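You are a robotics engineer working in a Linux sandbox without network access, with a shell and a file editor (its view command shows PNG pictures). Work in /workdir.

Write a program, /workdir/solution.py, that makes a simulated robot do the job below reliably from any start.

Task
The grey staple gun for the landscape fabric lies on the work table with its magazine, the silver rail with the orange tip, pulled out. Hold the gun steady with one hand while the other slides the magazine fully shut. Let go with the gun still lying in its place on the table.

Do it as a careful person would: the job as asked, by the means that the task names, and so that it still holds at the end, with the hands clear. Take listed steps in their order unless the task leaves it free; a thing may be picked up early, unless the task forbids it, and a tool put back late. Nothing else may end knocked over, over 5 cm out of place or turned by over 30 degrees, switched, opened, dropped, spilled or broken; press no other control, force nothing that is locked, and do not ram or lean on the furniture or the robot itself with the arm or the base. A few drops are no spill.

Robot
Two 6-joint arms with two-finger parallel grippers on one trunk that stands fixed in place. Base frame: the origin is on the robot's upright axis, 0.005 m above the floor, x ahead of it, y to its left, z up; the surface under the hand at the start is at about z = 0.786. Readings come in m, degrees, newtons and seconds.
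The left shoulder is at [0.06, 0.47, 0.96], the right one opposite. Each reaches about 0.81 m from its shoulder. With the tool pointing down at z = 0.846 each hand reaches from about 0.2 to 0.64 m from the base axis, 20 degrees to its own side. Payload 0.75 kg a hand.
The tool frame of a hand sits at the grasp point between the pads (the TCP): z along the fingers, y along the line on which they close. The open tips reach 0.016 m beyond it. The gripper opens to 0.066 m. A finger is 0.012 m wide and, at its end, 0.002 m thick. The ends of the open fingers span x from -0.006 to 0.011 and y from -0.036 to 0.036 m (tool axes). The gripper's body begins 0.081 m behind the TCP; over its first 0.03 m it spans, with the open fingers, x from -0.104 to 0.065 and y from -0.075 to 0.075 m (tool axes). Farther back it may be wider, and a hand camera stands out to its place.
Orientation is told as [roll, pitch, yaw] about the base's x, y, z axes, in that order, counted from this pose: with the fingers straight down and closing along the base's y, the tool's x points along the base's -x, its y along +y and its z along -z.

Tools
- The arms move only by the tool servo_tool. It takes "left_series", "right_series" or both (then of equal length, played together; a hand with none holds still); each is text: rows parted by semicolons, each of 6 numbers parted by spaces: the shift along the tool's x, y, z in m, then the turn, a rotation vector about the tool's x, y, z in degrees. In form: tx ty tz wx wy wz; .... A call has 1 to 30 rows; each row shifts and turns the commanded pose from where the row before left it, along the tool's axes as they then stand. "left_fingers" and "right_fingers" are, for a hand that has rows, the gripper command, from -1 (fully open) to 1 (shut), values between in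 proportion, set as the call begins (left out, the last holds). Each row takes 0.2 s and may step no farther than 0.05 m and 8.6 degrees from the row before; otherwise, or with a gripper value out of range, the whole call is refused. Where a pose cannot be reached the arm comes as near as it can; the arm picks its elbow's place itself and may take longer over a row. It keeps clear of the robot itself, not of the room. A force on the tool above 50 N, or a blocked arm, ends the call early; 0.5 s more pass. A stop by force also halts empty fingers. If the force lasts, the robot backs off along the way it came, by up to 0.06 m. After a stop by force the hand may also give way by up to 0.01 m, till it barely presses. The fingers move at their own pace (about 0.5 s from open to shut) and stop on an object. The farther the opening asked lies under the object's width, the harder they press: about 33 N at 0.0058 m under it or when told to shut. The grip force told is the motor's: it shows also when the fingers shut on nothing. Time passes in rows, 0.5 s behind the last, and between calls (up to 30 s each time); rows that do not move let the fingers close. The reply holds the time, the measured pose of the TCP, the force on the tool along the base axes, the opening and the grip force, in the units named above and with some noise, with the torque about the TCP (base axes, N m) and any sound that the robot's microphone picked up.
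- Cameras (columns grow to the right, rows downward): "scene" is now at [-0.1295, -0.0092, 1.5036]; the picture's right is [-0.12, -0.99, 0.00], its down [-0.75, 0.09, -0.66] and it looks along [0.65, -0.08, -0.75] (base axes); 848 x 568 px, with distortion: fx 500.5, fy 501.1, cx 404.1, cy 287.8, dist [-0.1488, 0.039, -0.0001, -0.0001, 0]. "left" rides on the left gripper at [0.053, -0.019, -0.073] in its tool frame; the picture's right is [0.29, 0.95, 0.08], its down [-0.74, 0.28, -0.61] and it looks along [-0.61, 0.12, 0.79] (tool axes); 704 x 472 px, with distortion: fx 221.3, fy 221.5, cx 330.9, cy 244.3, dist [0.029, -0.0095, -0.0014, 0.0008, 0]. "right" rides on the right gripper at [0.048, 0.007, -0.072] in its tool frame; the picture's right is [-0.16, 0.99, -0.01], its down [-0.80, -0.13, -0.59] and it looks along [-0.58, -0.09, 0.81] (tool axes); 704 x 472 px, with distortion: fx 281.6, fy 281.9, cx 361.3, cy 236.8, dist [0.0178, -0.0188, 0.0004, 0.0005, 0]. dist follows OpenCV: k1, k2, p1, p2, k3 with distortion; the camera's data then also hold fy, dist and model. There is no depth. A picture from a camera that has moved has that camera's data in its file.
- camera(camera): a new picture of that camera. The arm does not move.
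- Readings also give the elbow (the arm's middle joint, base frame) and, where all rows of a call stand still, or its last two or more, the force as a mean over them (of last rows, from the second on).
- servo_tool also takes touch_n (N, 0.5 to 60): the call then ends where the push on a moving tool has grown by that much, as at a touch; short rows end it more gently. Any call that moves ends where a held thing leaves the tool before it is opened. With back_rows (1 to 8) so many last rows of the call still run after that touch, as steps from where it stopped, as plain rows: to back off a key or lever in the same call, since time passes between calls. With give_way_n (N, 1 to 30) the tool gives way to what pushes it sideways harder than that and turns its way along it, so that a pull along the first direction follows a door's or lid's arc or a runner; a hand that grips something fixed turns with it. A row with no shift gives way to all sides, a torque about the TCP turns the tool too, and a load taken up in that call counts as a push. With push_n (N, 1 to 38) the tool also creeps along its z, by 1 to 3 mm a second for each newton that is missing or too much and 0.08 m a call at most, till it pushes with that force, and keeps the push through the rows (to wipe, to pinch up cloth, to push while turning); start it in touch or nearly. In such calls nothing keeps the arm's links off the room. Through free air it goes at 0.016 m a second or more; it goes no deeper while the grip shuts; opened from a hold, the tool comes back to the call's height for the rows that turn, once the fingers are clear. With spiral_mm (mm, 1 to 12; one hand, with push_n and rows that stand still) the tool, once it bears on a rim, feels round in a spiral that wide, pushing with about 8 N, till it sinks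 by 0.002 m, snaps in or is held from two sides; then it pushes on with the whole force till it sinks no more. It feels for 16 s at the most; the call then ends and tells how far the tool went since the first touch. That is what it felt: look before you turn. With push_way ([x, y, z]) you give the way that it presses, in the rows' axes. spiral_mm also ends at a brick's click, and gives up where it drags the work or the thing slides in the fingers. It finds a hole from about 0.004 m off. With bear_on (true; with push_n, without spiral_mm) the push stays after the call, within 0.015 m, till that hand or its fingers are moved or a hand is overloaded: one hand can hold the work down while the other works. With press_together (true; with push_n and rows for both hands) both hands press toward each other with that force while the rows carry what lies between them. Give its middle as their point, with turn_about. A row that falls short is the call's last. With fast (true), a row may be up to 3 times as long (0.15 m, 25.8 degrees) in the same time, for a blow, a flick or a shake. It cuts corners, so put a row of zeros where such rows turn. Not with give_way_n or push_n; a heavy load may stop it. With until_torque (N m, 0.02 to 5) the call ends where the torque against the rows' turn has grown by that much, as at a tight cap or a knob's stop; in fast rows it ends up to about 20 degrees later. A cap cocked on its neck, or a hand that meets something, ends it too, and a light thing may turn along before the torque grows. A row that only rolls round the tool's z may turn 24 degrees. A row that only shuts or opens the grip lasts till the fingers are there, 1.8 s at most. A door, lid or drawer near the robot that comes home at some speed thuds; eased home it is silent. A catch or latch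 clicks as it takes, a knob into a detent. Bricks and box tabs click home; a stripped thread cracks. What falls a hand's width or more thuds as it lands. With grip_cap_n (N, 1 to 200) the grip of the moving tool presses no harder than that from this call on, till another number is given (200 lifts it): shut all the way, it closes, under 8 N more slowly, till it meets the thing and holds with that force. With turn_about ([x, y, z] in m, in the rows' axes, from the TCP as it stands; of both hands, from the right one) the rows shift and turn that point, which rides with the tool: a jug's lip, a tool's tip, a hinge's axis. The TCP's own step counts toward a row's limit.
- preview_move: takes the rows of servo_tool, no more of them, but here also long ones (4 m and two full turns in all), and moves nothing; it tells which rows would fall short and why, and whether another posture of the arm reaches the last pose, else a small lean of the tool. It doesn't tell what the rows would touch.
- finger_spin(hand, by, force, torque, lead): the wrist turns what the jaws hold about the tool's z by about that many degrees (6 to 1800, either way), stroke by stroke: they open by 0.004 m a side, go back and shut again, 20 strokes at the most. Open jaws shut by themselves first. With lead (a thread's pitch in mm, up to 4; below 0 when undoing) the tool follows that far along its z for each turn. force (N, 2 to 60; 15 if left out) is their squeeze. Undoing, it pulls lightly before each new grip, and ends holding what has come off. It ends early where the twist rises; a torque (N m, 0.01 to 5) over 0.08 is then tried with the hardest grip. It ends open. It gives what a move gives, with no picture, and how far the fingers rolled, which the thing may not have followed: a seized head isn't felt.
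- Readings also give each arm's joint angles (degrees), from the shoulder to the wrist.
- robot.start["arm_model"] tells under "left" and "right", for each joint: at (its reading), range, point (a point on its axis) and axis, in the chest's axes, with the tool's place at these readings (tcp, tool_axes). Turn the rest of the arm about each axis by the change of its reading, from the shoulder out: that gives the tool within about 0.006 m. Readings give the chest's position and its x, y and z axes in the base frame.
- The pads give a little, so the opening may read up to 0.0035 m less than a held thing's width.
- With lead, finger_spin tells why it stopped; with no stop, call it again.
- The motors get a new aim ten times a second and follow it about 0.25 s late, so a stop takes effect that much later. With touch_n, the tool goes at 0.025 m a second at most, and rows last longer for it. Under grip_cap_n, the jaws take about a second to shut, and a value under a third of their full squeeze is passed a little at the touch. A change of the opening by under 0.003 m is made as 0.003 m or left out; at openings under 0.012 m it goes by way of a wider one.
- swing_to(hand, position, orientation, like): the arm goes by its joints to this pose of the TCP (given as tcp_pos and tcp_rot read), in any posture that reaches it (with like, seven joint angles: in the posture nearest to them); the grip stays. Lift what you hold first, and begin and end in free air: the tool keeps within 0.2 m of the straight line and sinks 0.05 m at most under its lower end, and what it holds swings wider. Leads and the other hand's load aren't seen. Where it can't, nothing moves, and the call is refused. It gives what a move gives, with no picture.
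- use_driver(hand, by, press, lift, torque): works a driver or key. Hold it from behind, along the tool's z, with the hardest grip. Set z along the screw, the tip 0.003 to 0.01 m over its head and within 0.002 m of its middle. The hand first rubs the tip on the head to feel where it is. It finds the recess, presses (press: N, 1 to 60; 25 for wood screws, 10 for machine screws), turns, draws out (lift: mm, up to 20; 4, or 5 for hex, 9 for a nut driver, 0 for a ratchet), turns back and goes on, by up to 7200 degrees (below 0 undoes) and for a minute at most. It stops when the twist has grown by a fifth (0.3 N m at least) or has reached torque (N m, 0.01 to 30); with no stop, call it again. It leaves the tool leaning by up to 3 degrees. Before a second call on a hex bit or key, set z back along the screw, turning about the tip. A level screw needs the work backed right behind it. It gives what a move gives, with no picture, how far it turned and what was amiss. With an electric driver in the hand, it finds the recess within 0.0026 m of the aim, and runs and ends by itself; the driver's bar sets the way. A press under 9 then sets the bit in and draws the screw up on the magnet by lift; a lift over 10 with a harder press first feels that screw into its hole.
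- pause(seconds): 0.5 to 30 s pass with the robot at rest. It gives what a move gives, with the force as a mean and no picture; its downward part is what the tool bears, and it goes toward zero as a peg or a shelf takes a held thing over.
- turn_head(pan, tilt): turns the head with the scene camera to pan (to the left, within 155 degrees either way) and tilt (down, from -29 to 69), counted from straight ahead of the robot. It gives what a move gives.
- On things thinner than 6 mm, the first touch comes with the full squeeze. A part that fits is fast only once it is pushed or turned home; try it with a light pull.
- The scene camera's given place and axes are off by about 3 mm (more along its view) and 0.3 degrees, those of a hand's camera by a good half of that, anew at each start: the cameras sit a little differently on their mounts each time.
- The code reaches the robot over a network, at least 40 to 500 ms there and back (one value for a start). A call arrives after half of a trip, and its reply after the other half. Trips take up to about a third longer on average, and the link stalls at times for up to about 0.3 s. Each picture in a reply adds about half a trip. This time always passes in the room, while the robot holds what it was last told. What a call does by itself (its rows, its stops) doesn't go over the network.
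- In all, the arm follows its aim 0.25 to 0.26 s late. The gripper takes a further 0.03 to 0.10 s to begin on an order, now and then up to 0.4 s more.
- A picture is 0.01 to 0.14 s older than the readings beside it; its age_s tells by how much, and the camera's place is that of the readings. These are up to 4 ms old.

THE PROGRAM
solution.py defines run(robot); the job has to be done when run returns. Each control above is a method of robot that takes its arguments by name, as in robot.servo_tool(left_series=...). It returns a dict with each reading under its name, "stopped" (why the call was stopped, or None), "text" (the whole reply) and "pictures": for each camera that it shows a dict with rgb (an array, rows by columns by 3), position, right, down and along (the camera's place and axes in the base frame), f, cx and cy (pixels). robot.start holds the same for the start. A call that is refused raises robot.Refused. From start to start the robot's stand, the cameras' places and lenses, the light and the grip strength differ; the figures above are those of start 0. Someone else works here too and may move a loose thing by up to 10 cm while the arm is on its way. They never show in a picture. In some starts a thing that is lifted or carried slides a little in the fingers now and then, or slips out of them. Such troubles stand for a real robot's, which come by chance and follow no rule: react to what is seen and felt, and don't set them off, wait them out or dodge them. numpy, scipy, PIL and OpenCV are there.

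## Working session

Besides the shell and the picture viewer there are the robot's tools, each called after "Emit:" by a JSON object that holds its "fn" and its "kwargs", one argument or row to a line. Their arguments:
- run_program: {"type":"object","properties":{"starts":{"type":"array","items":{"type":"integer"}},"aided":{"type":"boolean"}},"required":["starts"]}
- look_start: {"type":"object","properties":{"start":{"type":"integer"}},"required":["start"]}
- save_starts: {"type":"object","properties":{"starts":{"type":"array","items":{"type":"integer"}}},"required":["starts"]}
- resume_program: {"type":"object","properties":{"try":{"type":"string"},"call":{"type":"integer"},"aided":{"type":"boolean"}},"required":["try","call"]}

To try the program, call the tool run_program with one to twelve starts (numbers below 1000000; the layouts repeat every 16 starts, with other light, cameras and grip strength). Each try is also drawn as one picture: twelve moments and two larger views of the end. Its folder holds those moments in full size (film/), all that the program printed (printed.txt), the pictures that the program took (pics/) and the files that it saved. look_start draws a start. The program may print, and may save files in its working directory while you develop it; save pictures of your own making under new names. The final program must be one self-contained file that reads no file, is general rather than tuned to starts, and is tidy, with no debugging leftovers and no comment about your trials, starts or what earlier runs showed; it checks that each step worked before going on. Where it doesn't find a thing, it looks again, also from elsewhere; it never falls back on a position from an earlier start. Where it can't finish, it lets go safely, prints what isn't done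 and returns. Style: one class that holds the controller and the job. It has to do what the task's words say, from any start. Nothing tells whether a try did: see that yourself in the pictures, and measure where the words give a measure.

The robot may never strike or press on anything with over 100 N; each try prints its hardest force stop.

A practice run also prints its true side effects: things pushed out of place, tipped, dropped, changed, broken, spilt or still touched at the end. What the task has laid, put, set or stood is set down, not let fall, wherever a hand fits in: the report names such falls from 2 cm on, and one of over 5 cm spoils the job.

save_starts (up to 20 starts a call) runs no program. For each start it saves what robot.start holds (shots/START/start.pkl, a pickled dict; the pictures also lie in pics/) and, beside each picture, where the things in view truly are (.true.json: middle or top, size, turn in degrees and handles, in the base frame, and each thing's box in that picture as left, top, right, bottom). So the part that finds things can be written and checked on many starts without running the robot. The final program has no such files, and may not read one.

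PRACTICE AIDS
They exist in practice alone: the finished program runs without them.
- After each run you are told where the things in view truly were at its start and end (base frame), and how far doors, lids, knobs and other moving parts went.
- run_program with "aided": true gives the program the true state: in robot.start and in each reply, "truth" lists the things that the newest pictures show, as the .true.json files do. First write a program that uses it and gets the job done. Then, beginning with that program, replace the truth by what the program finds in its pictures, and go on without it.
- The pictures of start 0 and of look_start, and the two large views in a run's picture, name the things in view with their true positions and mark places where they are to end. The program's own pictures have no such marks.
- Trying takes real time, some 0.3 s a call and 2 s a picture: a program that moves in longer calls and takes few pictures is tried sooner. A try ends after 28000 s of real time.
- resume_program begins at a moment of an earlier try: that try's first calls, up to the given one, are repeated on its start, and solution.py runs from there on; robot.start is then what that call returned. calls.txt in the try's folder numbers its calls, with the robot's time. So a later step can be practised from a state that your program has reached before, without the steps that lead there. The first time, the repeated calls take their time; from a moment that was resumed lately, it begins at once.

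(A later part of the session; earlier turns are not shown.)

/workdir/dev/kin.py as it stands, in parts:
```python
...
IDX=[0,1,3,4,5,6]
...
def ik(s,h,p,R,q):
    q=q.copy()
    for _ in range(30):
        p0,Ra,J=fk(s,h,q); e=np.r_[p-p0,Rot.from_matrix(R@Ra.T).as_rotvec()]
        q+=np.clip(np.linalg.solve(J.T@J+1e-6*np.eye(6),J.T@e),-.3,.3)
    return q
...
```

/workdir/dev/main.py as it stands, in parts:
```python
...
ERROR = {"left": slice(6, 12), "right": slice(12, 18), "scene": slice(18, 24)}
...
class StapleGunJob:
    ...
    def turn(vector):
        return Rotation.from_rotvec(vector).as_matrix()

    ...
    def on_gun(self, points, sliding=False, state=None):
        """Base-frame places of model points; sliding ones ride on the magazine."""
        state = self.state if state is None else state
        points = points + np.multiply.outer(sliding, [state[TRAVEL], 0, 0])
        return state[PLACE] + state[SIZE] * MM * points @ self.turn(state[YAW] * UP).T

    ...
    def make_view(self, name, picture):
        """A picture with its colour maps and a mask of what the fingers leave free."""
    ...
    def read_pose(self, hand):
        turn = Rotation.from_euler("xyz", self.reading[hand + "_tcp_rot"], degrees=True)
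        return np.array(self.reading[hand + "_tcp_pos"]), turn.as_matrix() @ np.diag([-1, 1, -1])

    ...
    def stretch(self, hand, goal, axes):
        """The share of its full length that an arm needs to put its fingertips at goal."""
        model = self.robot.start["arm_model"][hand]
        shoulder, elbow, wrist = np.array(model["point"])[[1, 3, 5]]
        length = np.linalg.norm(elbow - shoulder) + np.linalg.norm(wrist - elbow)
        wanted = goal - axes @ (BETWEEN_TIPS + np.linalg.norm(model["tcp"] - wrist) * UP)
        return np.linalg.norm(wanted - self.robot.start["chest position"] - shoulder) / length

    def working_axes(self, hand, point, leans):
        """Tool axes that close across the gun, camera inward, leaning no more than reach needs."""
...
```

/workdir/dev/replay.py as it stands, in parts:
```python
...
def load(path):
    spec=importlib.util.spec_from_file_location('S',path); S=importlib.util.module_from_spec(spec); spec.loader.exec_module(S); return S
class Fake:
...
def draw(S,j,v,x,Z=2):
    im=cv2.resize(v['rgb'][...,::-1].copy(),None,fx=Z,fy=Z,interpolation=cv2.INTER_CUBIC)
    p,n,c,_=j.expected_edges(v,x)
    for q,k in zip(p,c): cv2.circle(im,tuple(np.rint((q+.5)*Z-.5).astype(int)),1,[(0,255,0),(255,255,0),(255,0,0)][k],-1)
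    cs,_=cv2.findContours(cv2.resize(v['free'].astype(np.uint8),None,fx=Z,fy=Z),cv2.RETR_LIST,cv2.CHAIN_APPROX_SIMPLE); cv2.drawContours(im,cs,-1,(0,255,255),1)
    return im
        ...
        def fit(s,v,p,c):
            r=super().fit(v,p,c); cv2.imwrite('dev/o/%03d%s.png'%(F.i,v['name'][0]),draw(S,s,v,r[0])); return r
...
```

View /workdir/dev/x.png

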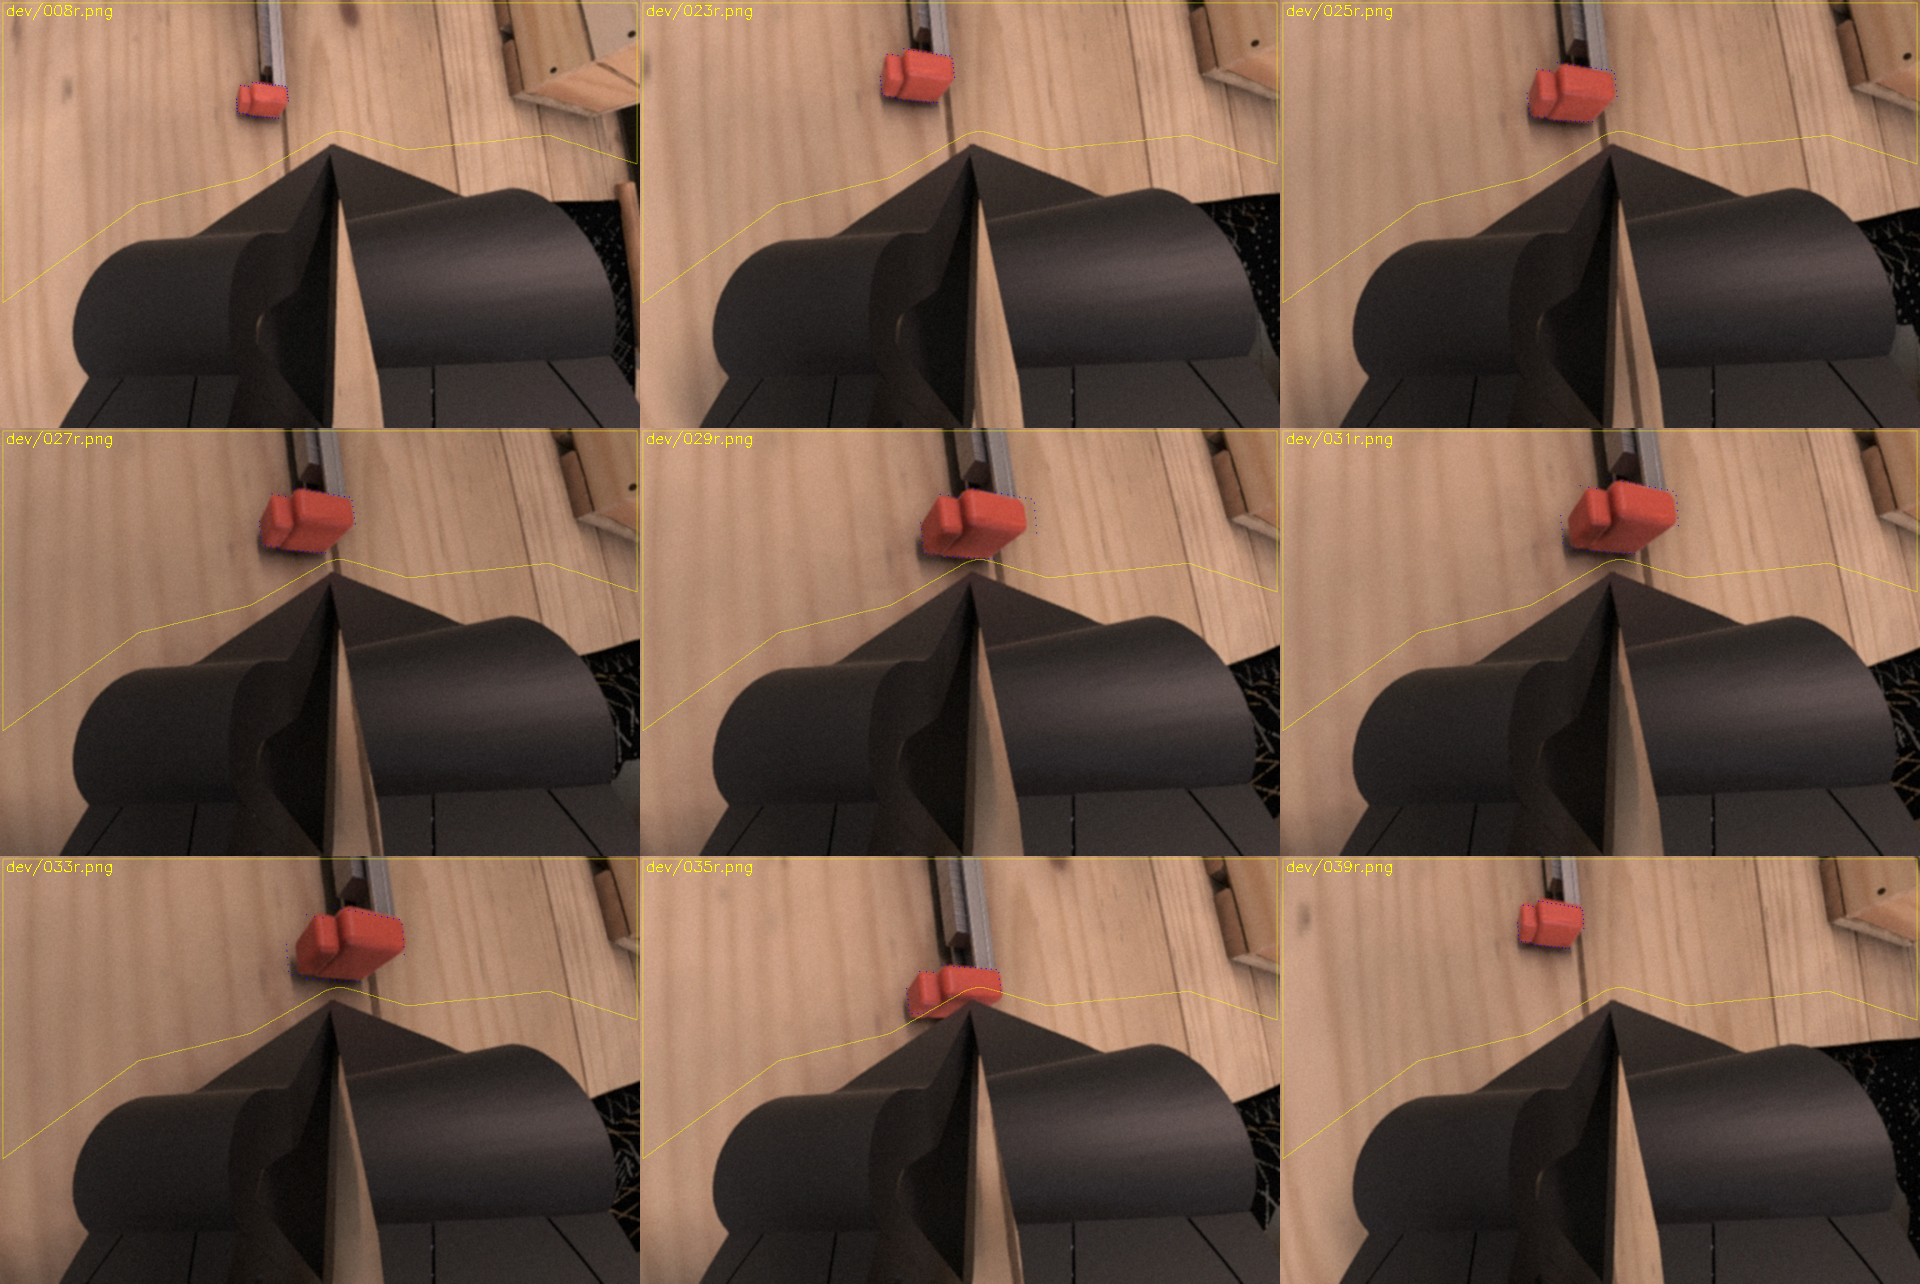

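```bash
cd /workdir && cat > dev/free.py <<'EOF'
import sys; sys.path[:0]=['dev']
from replay import *
np.set_printoptions(precision=1,suppress=True,linewidth=200)
def truth(T):
    g=T['staple gun'];k=g['size'][0]/.172; m=T.get('staple magazine',{})
    return np.array([*g['centre'][:2],g['foot_top_z'][0],np.radians(g['yaw']-180),k,m.get('now',np.nan)/k*1000])
d=sys.argv[1]; S=load('dev/main.py'); L=pickle.load(open(d+'/log.pkl','rb')); j=S.StapleGunJob(Fake(L)); T={}
cam=sys.argv[2] if len(sys.argv)>2 else 'right'
e0=np.zeros(6)
for n,(c,k,e) in enumerate(L):
    if 'left_tcp_pos' in e: j.reading=e
    if e.get('pictures'): T.update({t['name']:t for t in e['truth']})
    if c=='camera' and k['camera']==cam:
        x=np.zeros(24); x[:6]=truth(T); h=[.006]*3+[.04]*3; x[S.ERROR[cam]]=e0
        P=np.diag(np.square([.0003,.0003,.0003,.004,.002,.3]+h+h+h))
        v=j.make_view(cam,e['pictures'][cam]); x,P,a,b=j.fit(v,x,P); er=x[S.ERROR[cam]]; e0=er*.5
        cv2.imwrite('dev/o/f%03d.png'%n,draw(S,j,v,x))
        p,A=j.read_pose(cam); A2=j.turn(er[3:])@A; p2=p+er[:3]
        low=min((p2+A2@[-.104,s*.021,-.081])[2] for s in(-1,1))-x[2]
        print(n,'%.2f %.2f'%(a,b),er[:3]*1000,np.degrees(er[3:]),'tool',np.degrees(er[3:])@A,'low %.0f'%(low*1000),'tipz %.0f'%(1000*((p2+A2@S.TIP_CORNER)[2]-x[2])),np.array(j.reading[cam+'_joint angles']),np.array(j.reading[cam+'_moment'])*10)
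EOF
python3 dev/free.py runs/005_start1; ls runs/005_start1/film
```

```text
8 0.00 0.90 [-0.7 -1.7 -6. ] [-0.2  0.   0.6] tool [ 0.4  0.2 -0.5] low 97 tipz 113 [ 36.3   7.4   0.  107.9  41.3  16.4  84.7] [-1.5  2.8  2.7]
23 0.00 0.97 [ 0.6  0.4 -6.6] [ 0.1 -0.4  0.7] tool [-0.   0.5 -0.6] low 47 tipz 59 [ 39.3  14.2   0.  108.8  46.2   8.4  81.4] [-0.7  3.   2.7]
25 0.00 0.97 [ 2.3  3.7 -3.8] [ 0.9 -0.9  1. ] tool [-0.4  1.4 -0.6] low 23 tipz 40 [ 41.   18.2   0.  108.7  84.    4.4  44.4] [1.3 1.9 3.3]
27 0.00 1.00 [ 3.3  6.9 -0.2] [ 1.6 -1.3  1.2] tool [-0.8  2.2 -0.6] low 11 tipz 31 [ 41.3  19.8   0.  109.4 114.4   4.5  13.5] [2.3 0.  3.1]
29 0.00 0.95 [4.4 9.8 3.3] [ 1.8 -1.5  1.4] tool [-0.9  2.5 -0.8] low -1 tipz 18 [ 42.4  22.    0.  109.3 140.1   4.8 -11.2] [ 3.4 -1.7  2.2]
31 0.00 0.92 [ 2.4 10.3  3. ] [ 1.6 -1.3  1.5] tool [-0.7  2.3 -0.9] low -2 tipz 15 [ 42.4  22.1   0.  109.3 135.4   4.2  -6. ] [ 3.9 -0.9  1.6]
33 0.00 0.97 [2.  9.  0.6] [ 1.2 -1.4  1.6] tool [-0.6  2.1 -1.1] low -2 tipz 13 [ 42.6  22.    0.  108.8 121.7   3.3   8. ] [3.7 0.2 2.3]
35 0.00 1.00 [ 2.8  3.1 -3.2] [ 0.4 -1.1  1.4] tool [-0.2  1.3 -1.3] low 13 tipz 30 [ 43.6  21.9   0.  105.   82.9   2.1  47.6] [1.4 2.2 2.2]
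39 0.00 0.95 [ 0.5 -1.4 -8. ] [-0.4 -0.2  0.9] tool [ 0.4  0.2 -0.9] low 64 tipz 73 [ 38.8  11.6   0.  108.8  33.7  10.8  93.9] [ 1.7 -3.1 -2.1]
42 0.00 0.95 [ 0.2 -0.4 -7.9] [-0.  -0.   0.7] tool [ 0.4  0.3 -0.4] low 49 tipz 65 [ 39.2  11.6   0.  111.1  39.    7.9  93.7] [-0.5  4.1  2. ]
44 0.00 1.00 [ 3.8  5.2 -1.8] [ 1.6 -1.   0.8] tool [-0.6  1.9 -0.2] low 22 tipz 49 [ 40.8  16.2   0.  111.1  96.7   4.7  37.3] [1.9 0.8 4.1]
46 0.00 1.00 [5.8 7.7 2.1] [ 2.  -1.5  0.9] tool [-1.   2.5 -0.3] low 3 tipz 30 [ 41.3  19.1   0.  111.6 133.2   5.4   1.1] [-4.1  0.4 -2.4]
48 0.00 0.92 [6.5 8.1 3.8] [ 1.7 -1.6  1. ] tool [-1.   2.3 -0.6] low -1 tipz 26 [ 42.3  20.    0.  111.6 144.4   5.6  -9.2] [-0.4 -0.2  0.2]
50 0.00 1.00 [ 2.2 10.   4.6] [ 1.  -1.3  1.6] tool [-0.2  2.  -1.2] low 1 tipz 25 [ 43.8  22.    0.  108.3 143.2   3.6  -7. ] [ 3.9 -1.1  1.6]
52 0.00 1.00 [2.3 7.7 2.9] [ 0.5 -1.   1.5] tool [-0.   1.5 -1.2] low 3 tipz 26 [ 45.3  23.8   0.  104.4 139.6   1.2  -2.4] [ 4.  -0.7  2. ]
54 0.00 1.00 [5.3 6.  3. ] [ 0.3 -1.   1.3] tool [-0.1  1.2 -1.2] low 4 tipz 26 [ 46.6  26.    0.  100.5 137.5  -0.8   0.3] [ 3.  -0.9  2.8]
56 0.90 1.00 [4.5 8.9 6.4] [ 2.3 -1.9  2.2] tool [-0.6  3.4 -1.1] low 4 tipz 30 [ 48.1  28.3   0.   96.4 148.7  -3.3 -10.2] [ 3.2 -1.7  2.1]
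58 0.95 1.00 [6.7 7.9 6.5] [ 2.1 -1.6  1.8] tool [-0.6  3.  -0.9] low 3 tipz 29 [ 48.2  29.6   0.   94.3 154.6  -4.  -16. ] [ 3.1 -2.2  2. ]
60 0.86 1.00 [7.6 7.6 6.3] [ 2.3 -1.9  1.9] tool [-0.8  3.2 -1. ] low 1 tipz 28 [ 48.5  30.2   0.   93.4 154.2  -4.5 -15.4] [ 4.1 -1.3  1.2]
62 0.95 1.00 [9.5 6.6 6. ] [ 2.3 -1.5  1.7] tool [-0.6  3.1 -0.6] low 2 tipz 28 [ 49.1  30.8   0.   92.  153.6  -5.3 -14.5] [ 4.  -1.5  1.2]
64 0.87 1.00 [11.7  5.7  6.2] [ 2.  -0.5  1.7] tool [ 0.3  2.7 -0.3] low 4 tipz 28 [ 49.8  31.6   0.   90.6 151.7  -6.2 -12.2] [ 4.  -1.3  1.4]
66 0.75 1.00 [12.9  5.1  6.8] [-0.8 -1.6  1.8] tool [-0.1  0.6 -2.4] low 9 tipz 28 [ 50.4  32.3   0.   89.4 150.1  -6.8 -10.3] [ 3.9 -1.1  1.3]
68 0.72 0.92 [13.1  5.3  7.3] [-1.5 -1.6  1.3] tool [-0.2 -0.2 -2.6] low 12 tipz 29 [ 50.7  32.8   0.   88.2 149.7  -7.8  -9.6] [ 4.3 -0.8  1.5]
70 0.89 1.00 [13.6  5.9  5.5] [ 1.4 -0.5  1.9] tool [ 0.5  2.3 -0.6] low 4 tipz 26 [ 51.1  33.6   0.   87.  148.8  -8.7  -8.4] [ 4.3 -1.3  1.8]
72 0.86 1.00 [14.   6.   5.5] [ 2.2 -0.2  2.6] tool [ 1.   3.2 -0.5] low 5 tipz 28 [ 51.6  34.2   0.   85.5 149.4  -9.8  -8.9] [ 3.5 -1.9  2.4]
74 0.95 1.00 [13.2  5.2  5.9] [ 1.5 -1.7  3.1] tool [ 0.1  3.3 -2. ] low 5 tipz 28 [ 51.8  35.    0.   84.1 149.8 -10.7  -8.9] [ 4.3 -1.2  1.8]
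76 0.93 1.00 [13.4  6.   5.2] [ 2.  -1.8  2.4] tool [-0.3  3.4 -1.3] low 3 tipz 26 [ 52.1  35.7   0.   82.8 149.4 -11.5  -8.2] [ 4.4 -1.4  1.9]
78 0.92 1.00 [13.   6.   5.2] [ 1.9 -2.2  2.4] tool [-0.7  3.3 -1.6] low 4 tipz 27 [ 52.4  36.3   0.   81.4 149.8 -12.6  -8.5] [ 3.7 -2.2  2.6]
80 0.92 1.00 [13.3  6.1  5.4] [ 1.7 -2.6  2.2] tool [-1.1  3.1 -1.8] low 4 tipz 27 [ 52.6  37.1   0.   80.1 149.9 -13.6  -8.4] [ 4.3 -1.2  2.1]
82 0.93 1.00 [13.8  6.2  5.4] [ 1.3 -2.5  2.5] tool [-0.8  3.  -2.2] low 5 tipz 25 [ 52.7  37.8   0.   78.6 150.  -14.9  -8.3] [ 4.6 -1.8  1.9]
86 0.97 0.95 [14.5  1.3  3.4] [ 2.9 -2.5  0.9] tool [-2.   3.4 -0.4] low 42 tipz 67 [ 48.9  27.    0.   88.8 171.5 -13.4 -32.8] [ 2.9 -2.7  0.7]
91 0.88 0.97 [17.6  0.5  2.8] [ 2.7 -2.7  1.8] tool [-1.6  3.7 -1.2] low 92 tipz 115 [ 48.9  23.2   0.   84.5 174.5 -22.3 -36.1] [ 1.2 -4.8  1. ]
00_0s.png
01_5s.png
02_10s.png
03_14s.png
04_22s.png
05_33s.png
06_36s.png
07_48s.png
08_60s.png
09_73s.png
10_74s.png
11_80s.png
```

```bash
cd /workdir && python3 -c "
import cv2,numpy as np
ims=[]
for f in ['05_33s','07_48s','08_60s','11_80s']:
    im=cv2.imread('runs/005_start1/film/%s.png'%f); print(im.shape)
    h,w=im.shape[:2]
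    c=im[int(.15*h):int(.55*h),int(.3*w):int(.75*w)]
    c=(255*(c/255.)**.55).astype(np.uint8)
    ims.append(cv2.resize(c,(900,540),interpolation=cv2.INTER_CUBIC))
cv2.imwrite('dev/x.png',np.vstack([np.hstack(ims[:2]),np.hstack(ims[2:])]))
im=cv2.imread('runs/005_start1/film/01_5s.png');h,w=im.shape[:2]; c=im[int(.05*h):int(.55*h),int(.1*w):int(.9*w)];c=(255*(c/255.)**.55).astype(np.uint8)
cv2.imwrite('dev/y.png',cv2.resize(c,None,fx=3,fy=3,interpolation=cv2.INTER_CUBIC))
"; cat dev/kin.py
```

```text
(400, 640, 3)
(400, 640, 3)
(400, 640, 3)
(400, 640, 3)
import numpy as np,pickle,sys
from scipy.spatial.transform import Rotation as Rot
R0=np.diag([-1.,1,-1])
def rpy(r): return Rot.from_euler('xyz',r,degrees=True).as_matrix()@R0
IDX=[0,1,3,4,5,6]
def fk(s,h,q):
    m=s['arm_model'][h]; R=np.eye(3); t=np.zeros(3); A=[];P=[]
    for j,i in enumerate(IDX):
        a=np.array(m['axis'][i]); a=a/np.linalg.norm(a); p=np.array(m['point'][i])
        A.append(R@a);P.append(R@p+t)
        Q=Rot.from_rotvec(a*(q[j]-np.radians(m['at'][i]))).as_matrix()
        t=t+R@(p-Q@p); R=R@Q
    p=R@m['tcp']+t; A=np.array(A);P=np.array(P)
    return p+s['chest position'],R@Rot.from_matrix(np.array(m['tool_axes']).T).as_matrix(),np.vstack([np.cross(A,p-P).T,A.T])
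def ik(s,h,p,R,q):
    q=q.copy()
    for _ in range(30):
        p0,Ra,J=fk(s,h,q); e=np.r_[p-p0,Rot.from_matrix(R@Ra.T).as_rotvec()]
        q+=np.clip(np.linalg.solve(J.T@J+1e-6*np.eye(6),J.T@e),-.3,.3)
    return q
if __name__=='__main__':
    np.set_printoptions(precision=2,suppress=True,linewidth=200)
    for d in sys.argv[1:]:
        L=pickle.load(open(d+'/log.pkl','rb')); s=L[0]
        for h in('left','right'):
            E=[];T=[];Q=[];D=[]
            for r in L:
                if 'cmd' not in r: continue
                q=np.radians(r[h+'_joint angles'])[IDX]; p,R,J=fk(s,h,q); D.append(p-r[h+'_tcp_pos'])
                q=ik(s,h,np.array(r[h+'_tcp_pos']),rpy(r[h+'_tcp_rot']),q)
                qc=ik(s,h,*r['cmd'][h],q); E.append(q-qc); Q.append(q); T.append(J.T@np.r_[r[h+'_wrist_force'],r[h+'_moment']])
            E=np.array(E);T=np.array(T)
            print(d,h,'fk err',np.abs(D).max(0)*1000,'kp',[np.round(np.polyfit(E[:,j],T[:,j],1),1).tolist() for j in range(6)])
            if 'start0' in d:
                for q,e,t in list(zip(Q,E,T))[:11]+list(zip(Q,E,T))[-4:]: print(np.degrees(q).round(1),np.degrees(e),t.round(1))
```

View /workdir/dev/x.png

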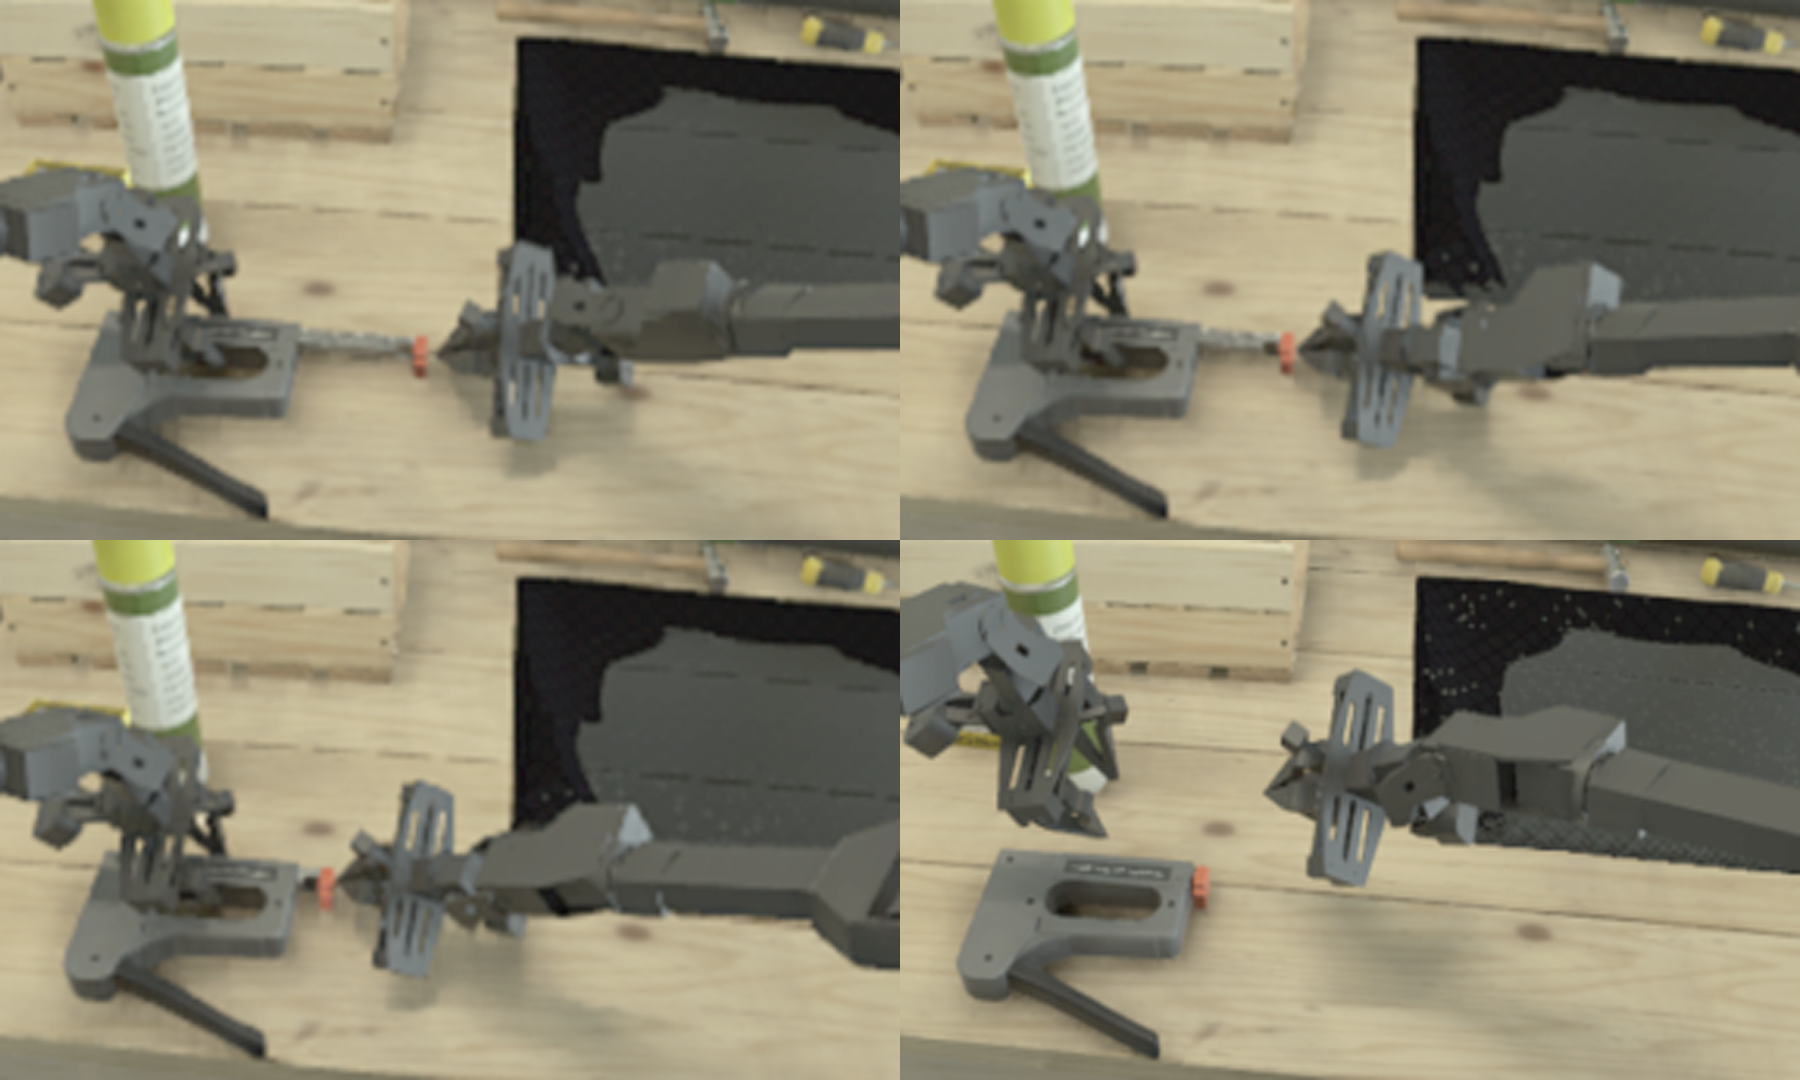

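View /workdir/dev/y.png

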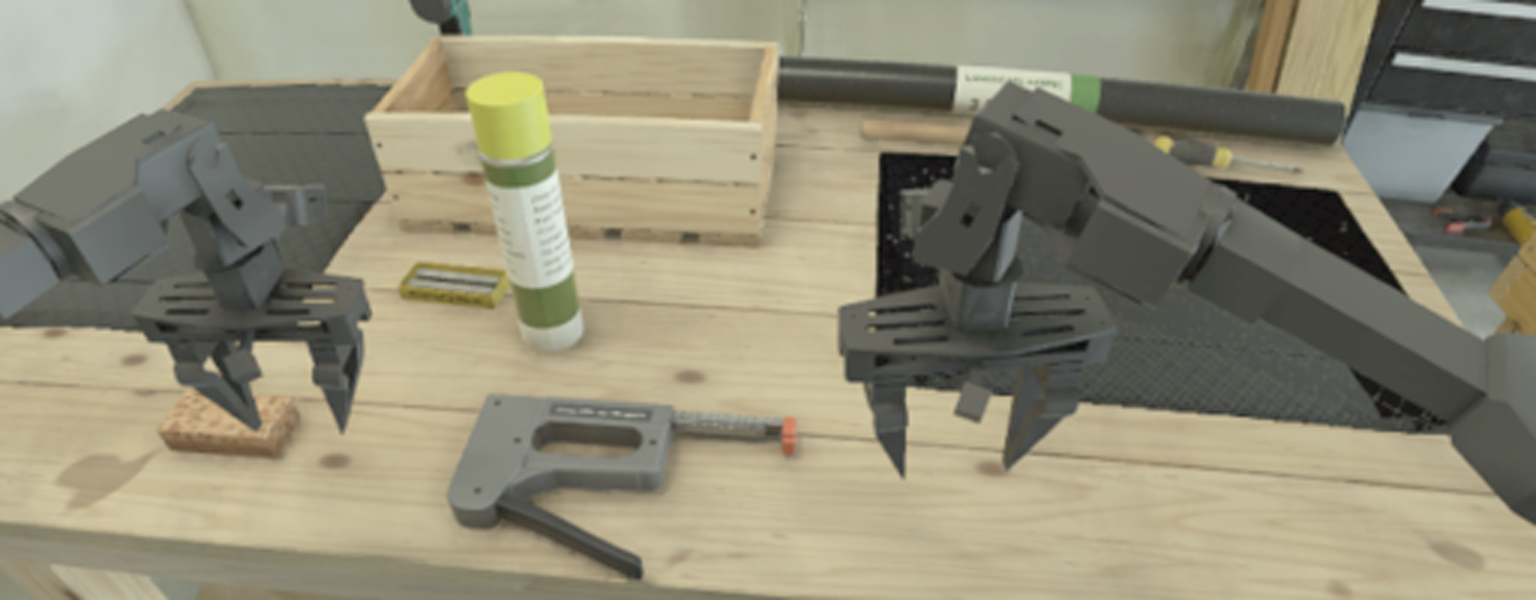

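```bash
cd /workdir && cat dev/lib.py | head -30; cat > dev/reach.py <<'EOF'
import sys; sys.path[:0]=['dev']
from lib import load as ld
from replay import load
from kin import *
S=load('dev/main.py')
np.set_printoptions(precision=2,suppress=True,linewidth=220)
class Rb: pass
def truth(T):
    g=T['staple gun'];k=g['size'][0]/.172
    return np.array([*g['centre'][:2],g['foot_top_z'][0],np.radians(g['yaw']-180),k,100])
for i in range(16):
    s,T=ld(i); r=Rb(); r.start=s; j=S.StapleGunJob(r); j.state=np.zeros(24); j.state[:6]=truth(T); j.holder,j.pusher=S.HANDS
    o=[]
    for lean in [(25,0),(35,0),(35,8),(35,16),(35,24),(36,30)]:
        A=j.working_axes('right',S.PUSH_POINT,[lean]); st=j.stretch('right',j.on_gun(S.PUSH_POINT),A); q=np.radians(s['right_joint angles'])[IDX]
        w=[]
        for sl in (True,False):
            q=ik(s,'right',j.on_gun(S.PUSH_POINT,sl)-A@S.TIP_CORNER,A,q); w.append(np.degrees(q[4]))
        o.append('%.2f %3.0f %3.0f'%(st,*w))
    print(i,j.state[:3],'%.0f'%np.degrees(j.state[3]),' | '.join(o))
print(s['arm_model']['right'])
EOF
python3 dev/reach.py
```

```text
import pickle,json,cv2,numpy as np
def load(i):
    s=pickle.load(open(f'/workdir/shots/{i}/start.pkl','rb'))
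    T={}
    for c in ('left','right','scene'):
        for t in json.load(open(f'/workdir/shots/{i}/pics/000_{c}.true.json'))['things']: T[t['name']]=t
    return s,T
def proj(p,X):
    X=np.asarray(X,float); d=X-np.array(p['position'])
    z=d@np.array(p['along']); x=d@np.array(p['right'])/z; y=d@np.array(p['down'])/z
    k1,k2,p1,p2,k3=p.get('dist',np.zeros(5))
    r2=x*x+y*y; g=1+k1*r2+k2*r2*r2+k3*r2**3
    xd=x*g+2*p1*x*y+p2*(r2+2*x*x); yd=y*g+p1*(r2+2*y*y)+2*p2*x*y
    return np.stack([p['f']*xd+p['cx'],p.get('fy',p['f'])*yd+p['cy']],-1)
def gunframe(T):
    g=T['staple gun']; a=np.radians(g['yaw'])
    u=-np.array([np.cos(a),np.sin(a),0]); v=np.cross([0,0,1],u)
    return np.array(g['centre']),u,v,g['size'][0]/0.172
0 [0.4  0.01 0.79] -97 0.78  37  39 | 0.74  36  34 | 0.71  28  25 | 0.68  21  15 | 0.65  17   8 | 0.63  21  10
1 [0.44 0.17 0.88] -97 1.01  57  81 | 0.96  48  57 | 0.94  39  48 | 0.91  29  39 | 0.89  20  30 | 0.87  12  23
2 [0.32 0.12 0.75] -94 0.83  28  35 | 0.78  25  26 | 0.76  17  17 | 0.74  11   8 | 0.72  13   2 | 0.71  -4 -10
3 [0.37 0.14 0.76] -91 0.92  40  48 | 0.88  35  38 | 0.85  25  28 | 0.82  16  19 | 0.80  10   9 | 0.78  12  -0
4 [0.38 0.09 0.79] -86 0.90  48  53 | 0.86  45  45 | 0.83  36  36 | 0.80  27  25 | 0.77  19  15 | 0.75  17   9
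5 [0.39 0.13 0.85] -84 0.97  60  69 | 0.93  56  58 | 0.90  46  48 | 0.87  36  37 | 0.84  26  27 | 0.82  20  18
6 [0.37 0.12 0.79] -88 0.91  45  51 | 0.87  41  43 | 0.84  31  33 | 0.81  22  23 | 0.78  14  13 | 0.76  13   5
7 [0.31 0.1  0.76] -89 0.82  33  38 | 0.78  31  31 | 0.75  23  21 | 0.72  16  12 | 0.70  14   4 | 0.69  19   8
8 [0.41 0.09 0.77] -87 0.92  48  54 | 0.89  45  46 | 0.86  35  36 | 0.83  26  26 | 0.80  19  16 | 0.78  18  10
9 [0.38 0.06 0.78] -91 0.84  40  44 | 0.80  38  38 | 0.77  30  28 | 0.74  22  19 | 0.71  17  10 | 0.69  19   8
10 [0.35 0.07 0.77] -89 0.82  37  41 | 0.78  36  35 | 0.75  28  26 | 0.72  21  17 | 0.70  17   9 | 0.68  20   9
11 [0.37 0.12 0.84] -95 0.88  44  51 | 0.83  38  41 | 0.81  29  32 | 0.78  19  23 | 0.76  10  14 | 0.74   6  -7
12 [0.38 0.11 0.8 ] -87 0.91  47  53 | 0.87  44  45 | 0.84  34  35 | 0.81  25  25 | 0.78  17  15 | 0.76  15   8
13 [0.37 0.13 0.76] -87 0.92  43  50 | 0.89  39  41 | 0.86  29  31 | 0.83  20  21 | 0.81  14  11 | 0.79  14   5
14 [0.37 0.1  0.89] -87 0.92  60  65 | 0.88  55  55 | 0.85  46  46 | 0.82  36  36 | 0.79  26  26 | 0.76  20  18
15 [0.36 0.15 0.76] -88 0.94  42  51 | 0.90  37  41 | 0.87  28  31 | 0.84  19  21 | 0.82  11  11 | 0.80  12   3
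{'at': [53.31, 23.68, 0.0, 64.66, 0.02, 92.44, 53.2], 'range': [[-175.0, 175.0], [-104.0, 70.0], [0.0, 0.0], [2.0, 178.0], [-175.0, 175.0], [-105.0, 126.0], [-175.0, 175.0]], 'point': [[0.06, -0.47, -0.0481], [0.06, -0.47, 0.0], [0.06, -0.47, 0.0], [0.1646, -0.3297, 0.2508], [0.284, -0.1694, 0.2566], [0.3438, -0.0892, 0.2595], [0.3429, -0.0903, 0.1548]], 'axis': [[0.0, 0.0, 1.0], [-0.8018, 0.5975, 0.0], [0.0, 0.0, 0.0], [-0.8018, 0.5975, 0.0], [0.5973, 0.8015, 0.029], [-0.8019, 0.5975, 0.0003], [-0.0084, -0.0107, -0.9999]], 'slides': [False, False, False, False, False, False, False], 'tcp': [0.3422, -0.0913, 0.0598], 'tool_axes': [[-1.0, -0.001, 0.0076], [-0.0011, 0.9999, -0.0107], [-0.0076, -0.0107, -0.9999]]}
```

```bash
cd /workdir && python3 -c "
import pickle
for d in ('005_start6','005_start1'):
  L=pickle.load(open('runs/%s/log.pkl'%d,'rb'))
  for n,(c,k,o) in list(enumerate(L))[-10:]:
    T={t['name']:t for t in o.get('truth',[])}
    print(n,c,list(o.get('pictures',{})),T.get('staple gun',{}).get('centre'),T.get('staple gun',{}).get('yaw'),o.get('left_tcp_pos'),o.get('left_tcp_rot'),o.get('left_joint angles'))
print(L[81][2]['text'])
"; cat runs/005_start1/calls.txt | tail -15 | cut -c1-200
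```

```text
56 camera ['right'] [0.369, 0.128, 0.803] 91.0 None None None
57 servo_tool [] [0.37, 0.127, 0.803] 91.0 [0.423, 0.1152, 0.8116] [-19.3, 11.0, 81.9] [45.7, 30.3, 0.0, 99.5, -7.0, 28.5, 134.9]
58 servo_tool [] [0.368, 0.126, 0.803] 90.0 [0.421, 0.1128, 0.8115] [-19.4, 11.0, 81.3] [46.0, 30.3, 0.0, 99.6, -7.0, 28.2, 134.7]
59 servo_tool [] [0.368, 0.126, 0.803] 90.0 [0.421, 0.1127, 0.8115] [-19.4, 11.0, 81.3] [46.0, 30.3, 0.0, 99.6, -7.0, 28.2, 134.7]
60 camera ['right'] [0.368, 0.126, 0.803] 90.0 None None None
61 camera ['scene'] [0.368, 0.126, 0.803] 90.0 None None None
62 servo_tool [] [0.365, 0.126, 0.803] 90.0 [0.4202, 0.1114, 0.8119] [-19.7, 10.8, 80.9] [46.3, 30.3, 0.0, 99.6, -7.5, 28.2, 134.9]
63 servo_tool [] [0.362, 0.128, 0.803] 90.0 [0.415, 0.1158, 0.8994] [-17.5, 9.3, 81.0] [46.3, 21.3, 0.0, 94.4, -4.8, 44.8, 131.6]
64 servo_tool [] [0.362, 0.128, 0.803] 90.0 [0.4149, 0.1158, 0.8995] [-17.5, 9.3, 81.0] [46.3, 21.3, 0.0, 94.4, -4.8, 44.9, 131.5]
65 camera ['right'] [0.362, 0.128, 0.803] 90.0 None None None
82 camera ['right'] [0.442, 0.173, 0.894] 83.0 None None None
83 servo_tool [] [0.442, 0.173, 0.894] 82.0 [0.4955, 0.1505, 0.9087] [-19.5, 16.2, 81.1] [34.2, 25.0, 0.0, 88.0, 8.1, 42.7, 113.3]
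84 servo_tool [] [0.442, 0.173, 0.894] 82.0 [0.4954, 0.1505, 0.9088] [-19.5, 16.2, 81.1] [34.2, 25.0, 0.0, 88.0, 8.1, 42.7, 113.3]
85 servo_tool [] [0.442, 0.173, 0.894] 82.0 [0.4954, 0.1504, 0.9088] [-19.5, 16.2, 81.1] [34.3, 25.0, 0.0, 88.0, 8.1, 42.7, 113.3]
86 camera ['right'] [0.442, 0.173, 0.894] 82.0 None None None
87 camera ['scene'] [0.442, 0.173, 0.894] 82.0 None None None
88 servo_tool [] [0.442, 0.173, 0.894] 82.0 [0.4936, 0.1481, 0.9079] [-19.6, 16.3, 80.8] [34.6, 25.0, 0.0, 88.1, 8.2, 42.4, 113.3]
89 servo_tool [] [0.439, 0.174, 0.894] 83.0 [0.4901, 0.1459, 0.9949] [-17.1, 15.2, 81.2] [35.0, 21.6, 0.0, 75.7, 6.3, 60.7, 116.4]
90 servo_tool [] [0.439, 0.174, 0.894] 83.0 [0.4902, 0.1458, 0.9954] [-17.1, 15.2, 81.2] [35.0, 21.6, 0.0, 75.6, 6.3, 60.8, 116.4]
91 camera ['right'] [0.439, 0.174, 0.894] 83.0 None None None
time_s: 68.8
left_tcp_pos: [0.4945, 0.15, 0.9091]
left_tcp_rot: [-19.1, 15.9, 81.0]
left_wrist_force: [-13.6, 25.0, 4.8]
left_moment: [-0.14, 0.18, 0.38]
left_opening: 0.0387
left_finger_force: 32.8
left_joint angles: [34.4, 25.2, 0.0, 87.5, 7.8, 43.5, 113.5]
left_elbow: [0.2101, 0.3671, 1.206]
right_tcp_pos: [0.4757, 0.0338, 0.901]
right_tcp_rot: [40.3, 34.3, -80.4]
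right_wrist_force: [-11.6, -35.7, 2.9]
right_moment: [0.46, -0.18, 0.19]
right_opening: 0.0
right_finger_force: 26.0
right_joint angles: [52.7, 37.8, 0.0, 78.6, 150.0, -14.9, -8.3]
right_elbow: [0.2, -0.2858, 1.1601]
left joints allow a turn about the tool's z of: [280.0, -60.0]
right joints allow a turn about the tool's z of: [180.0, -170.0]
chest position: [-0.0001, -0.0001, 0.96]
chest axes: [[1.0, 0.0, 0.0001], [0.0, 1.0, 0.0001], [-0.0001, -0.0001, 1.0]]
head pan, tilt: [-0.1, 52.0]
heard: thud
77 65.9 s servo_tool
78 66.1 s camera
79 67.3 s servo_tool
80 67.5 s camera
81 68.8 s servo_tool
82 69.0 s camera
83 70.9 s servo_tool
84 72.6 s servo_tool
85 73.7 s servo_tool
86 73.9 s camera
87 74.3 s camera
88 76.0 s servo_tool
89 78.3 s servo_tool
90 79.8 s servo_tool
91 80.0 s camera
```

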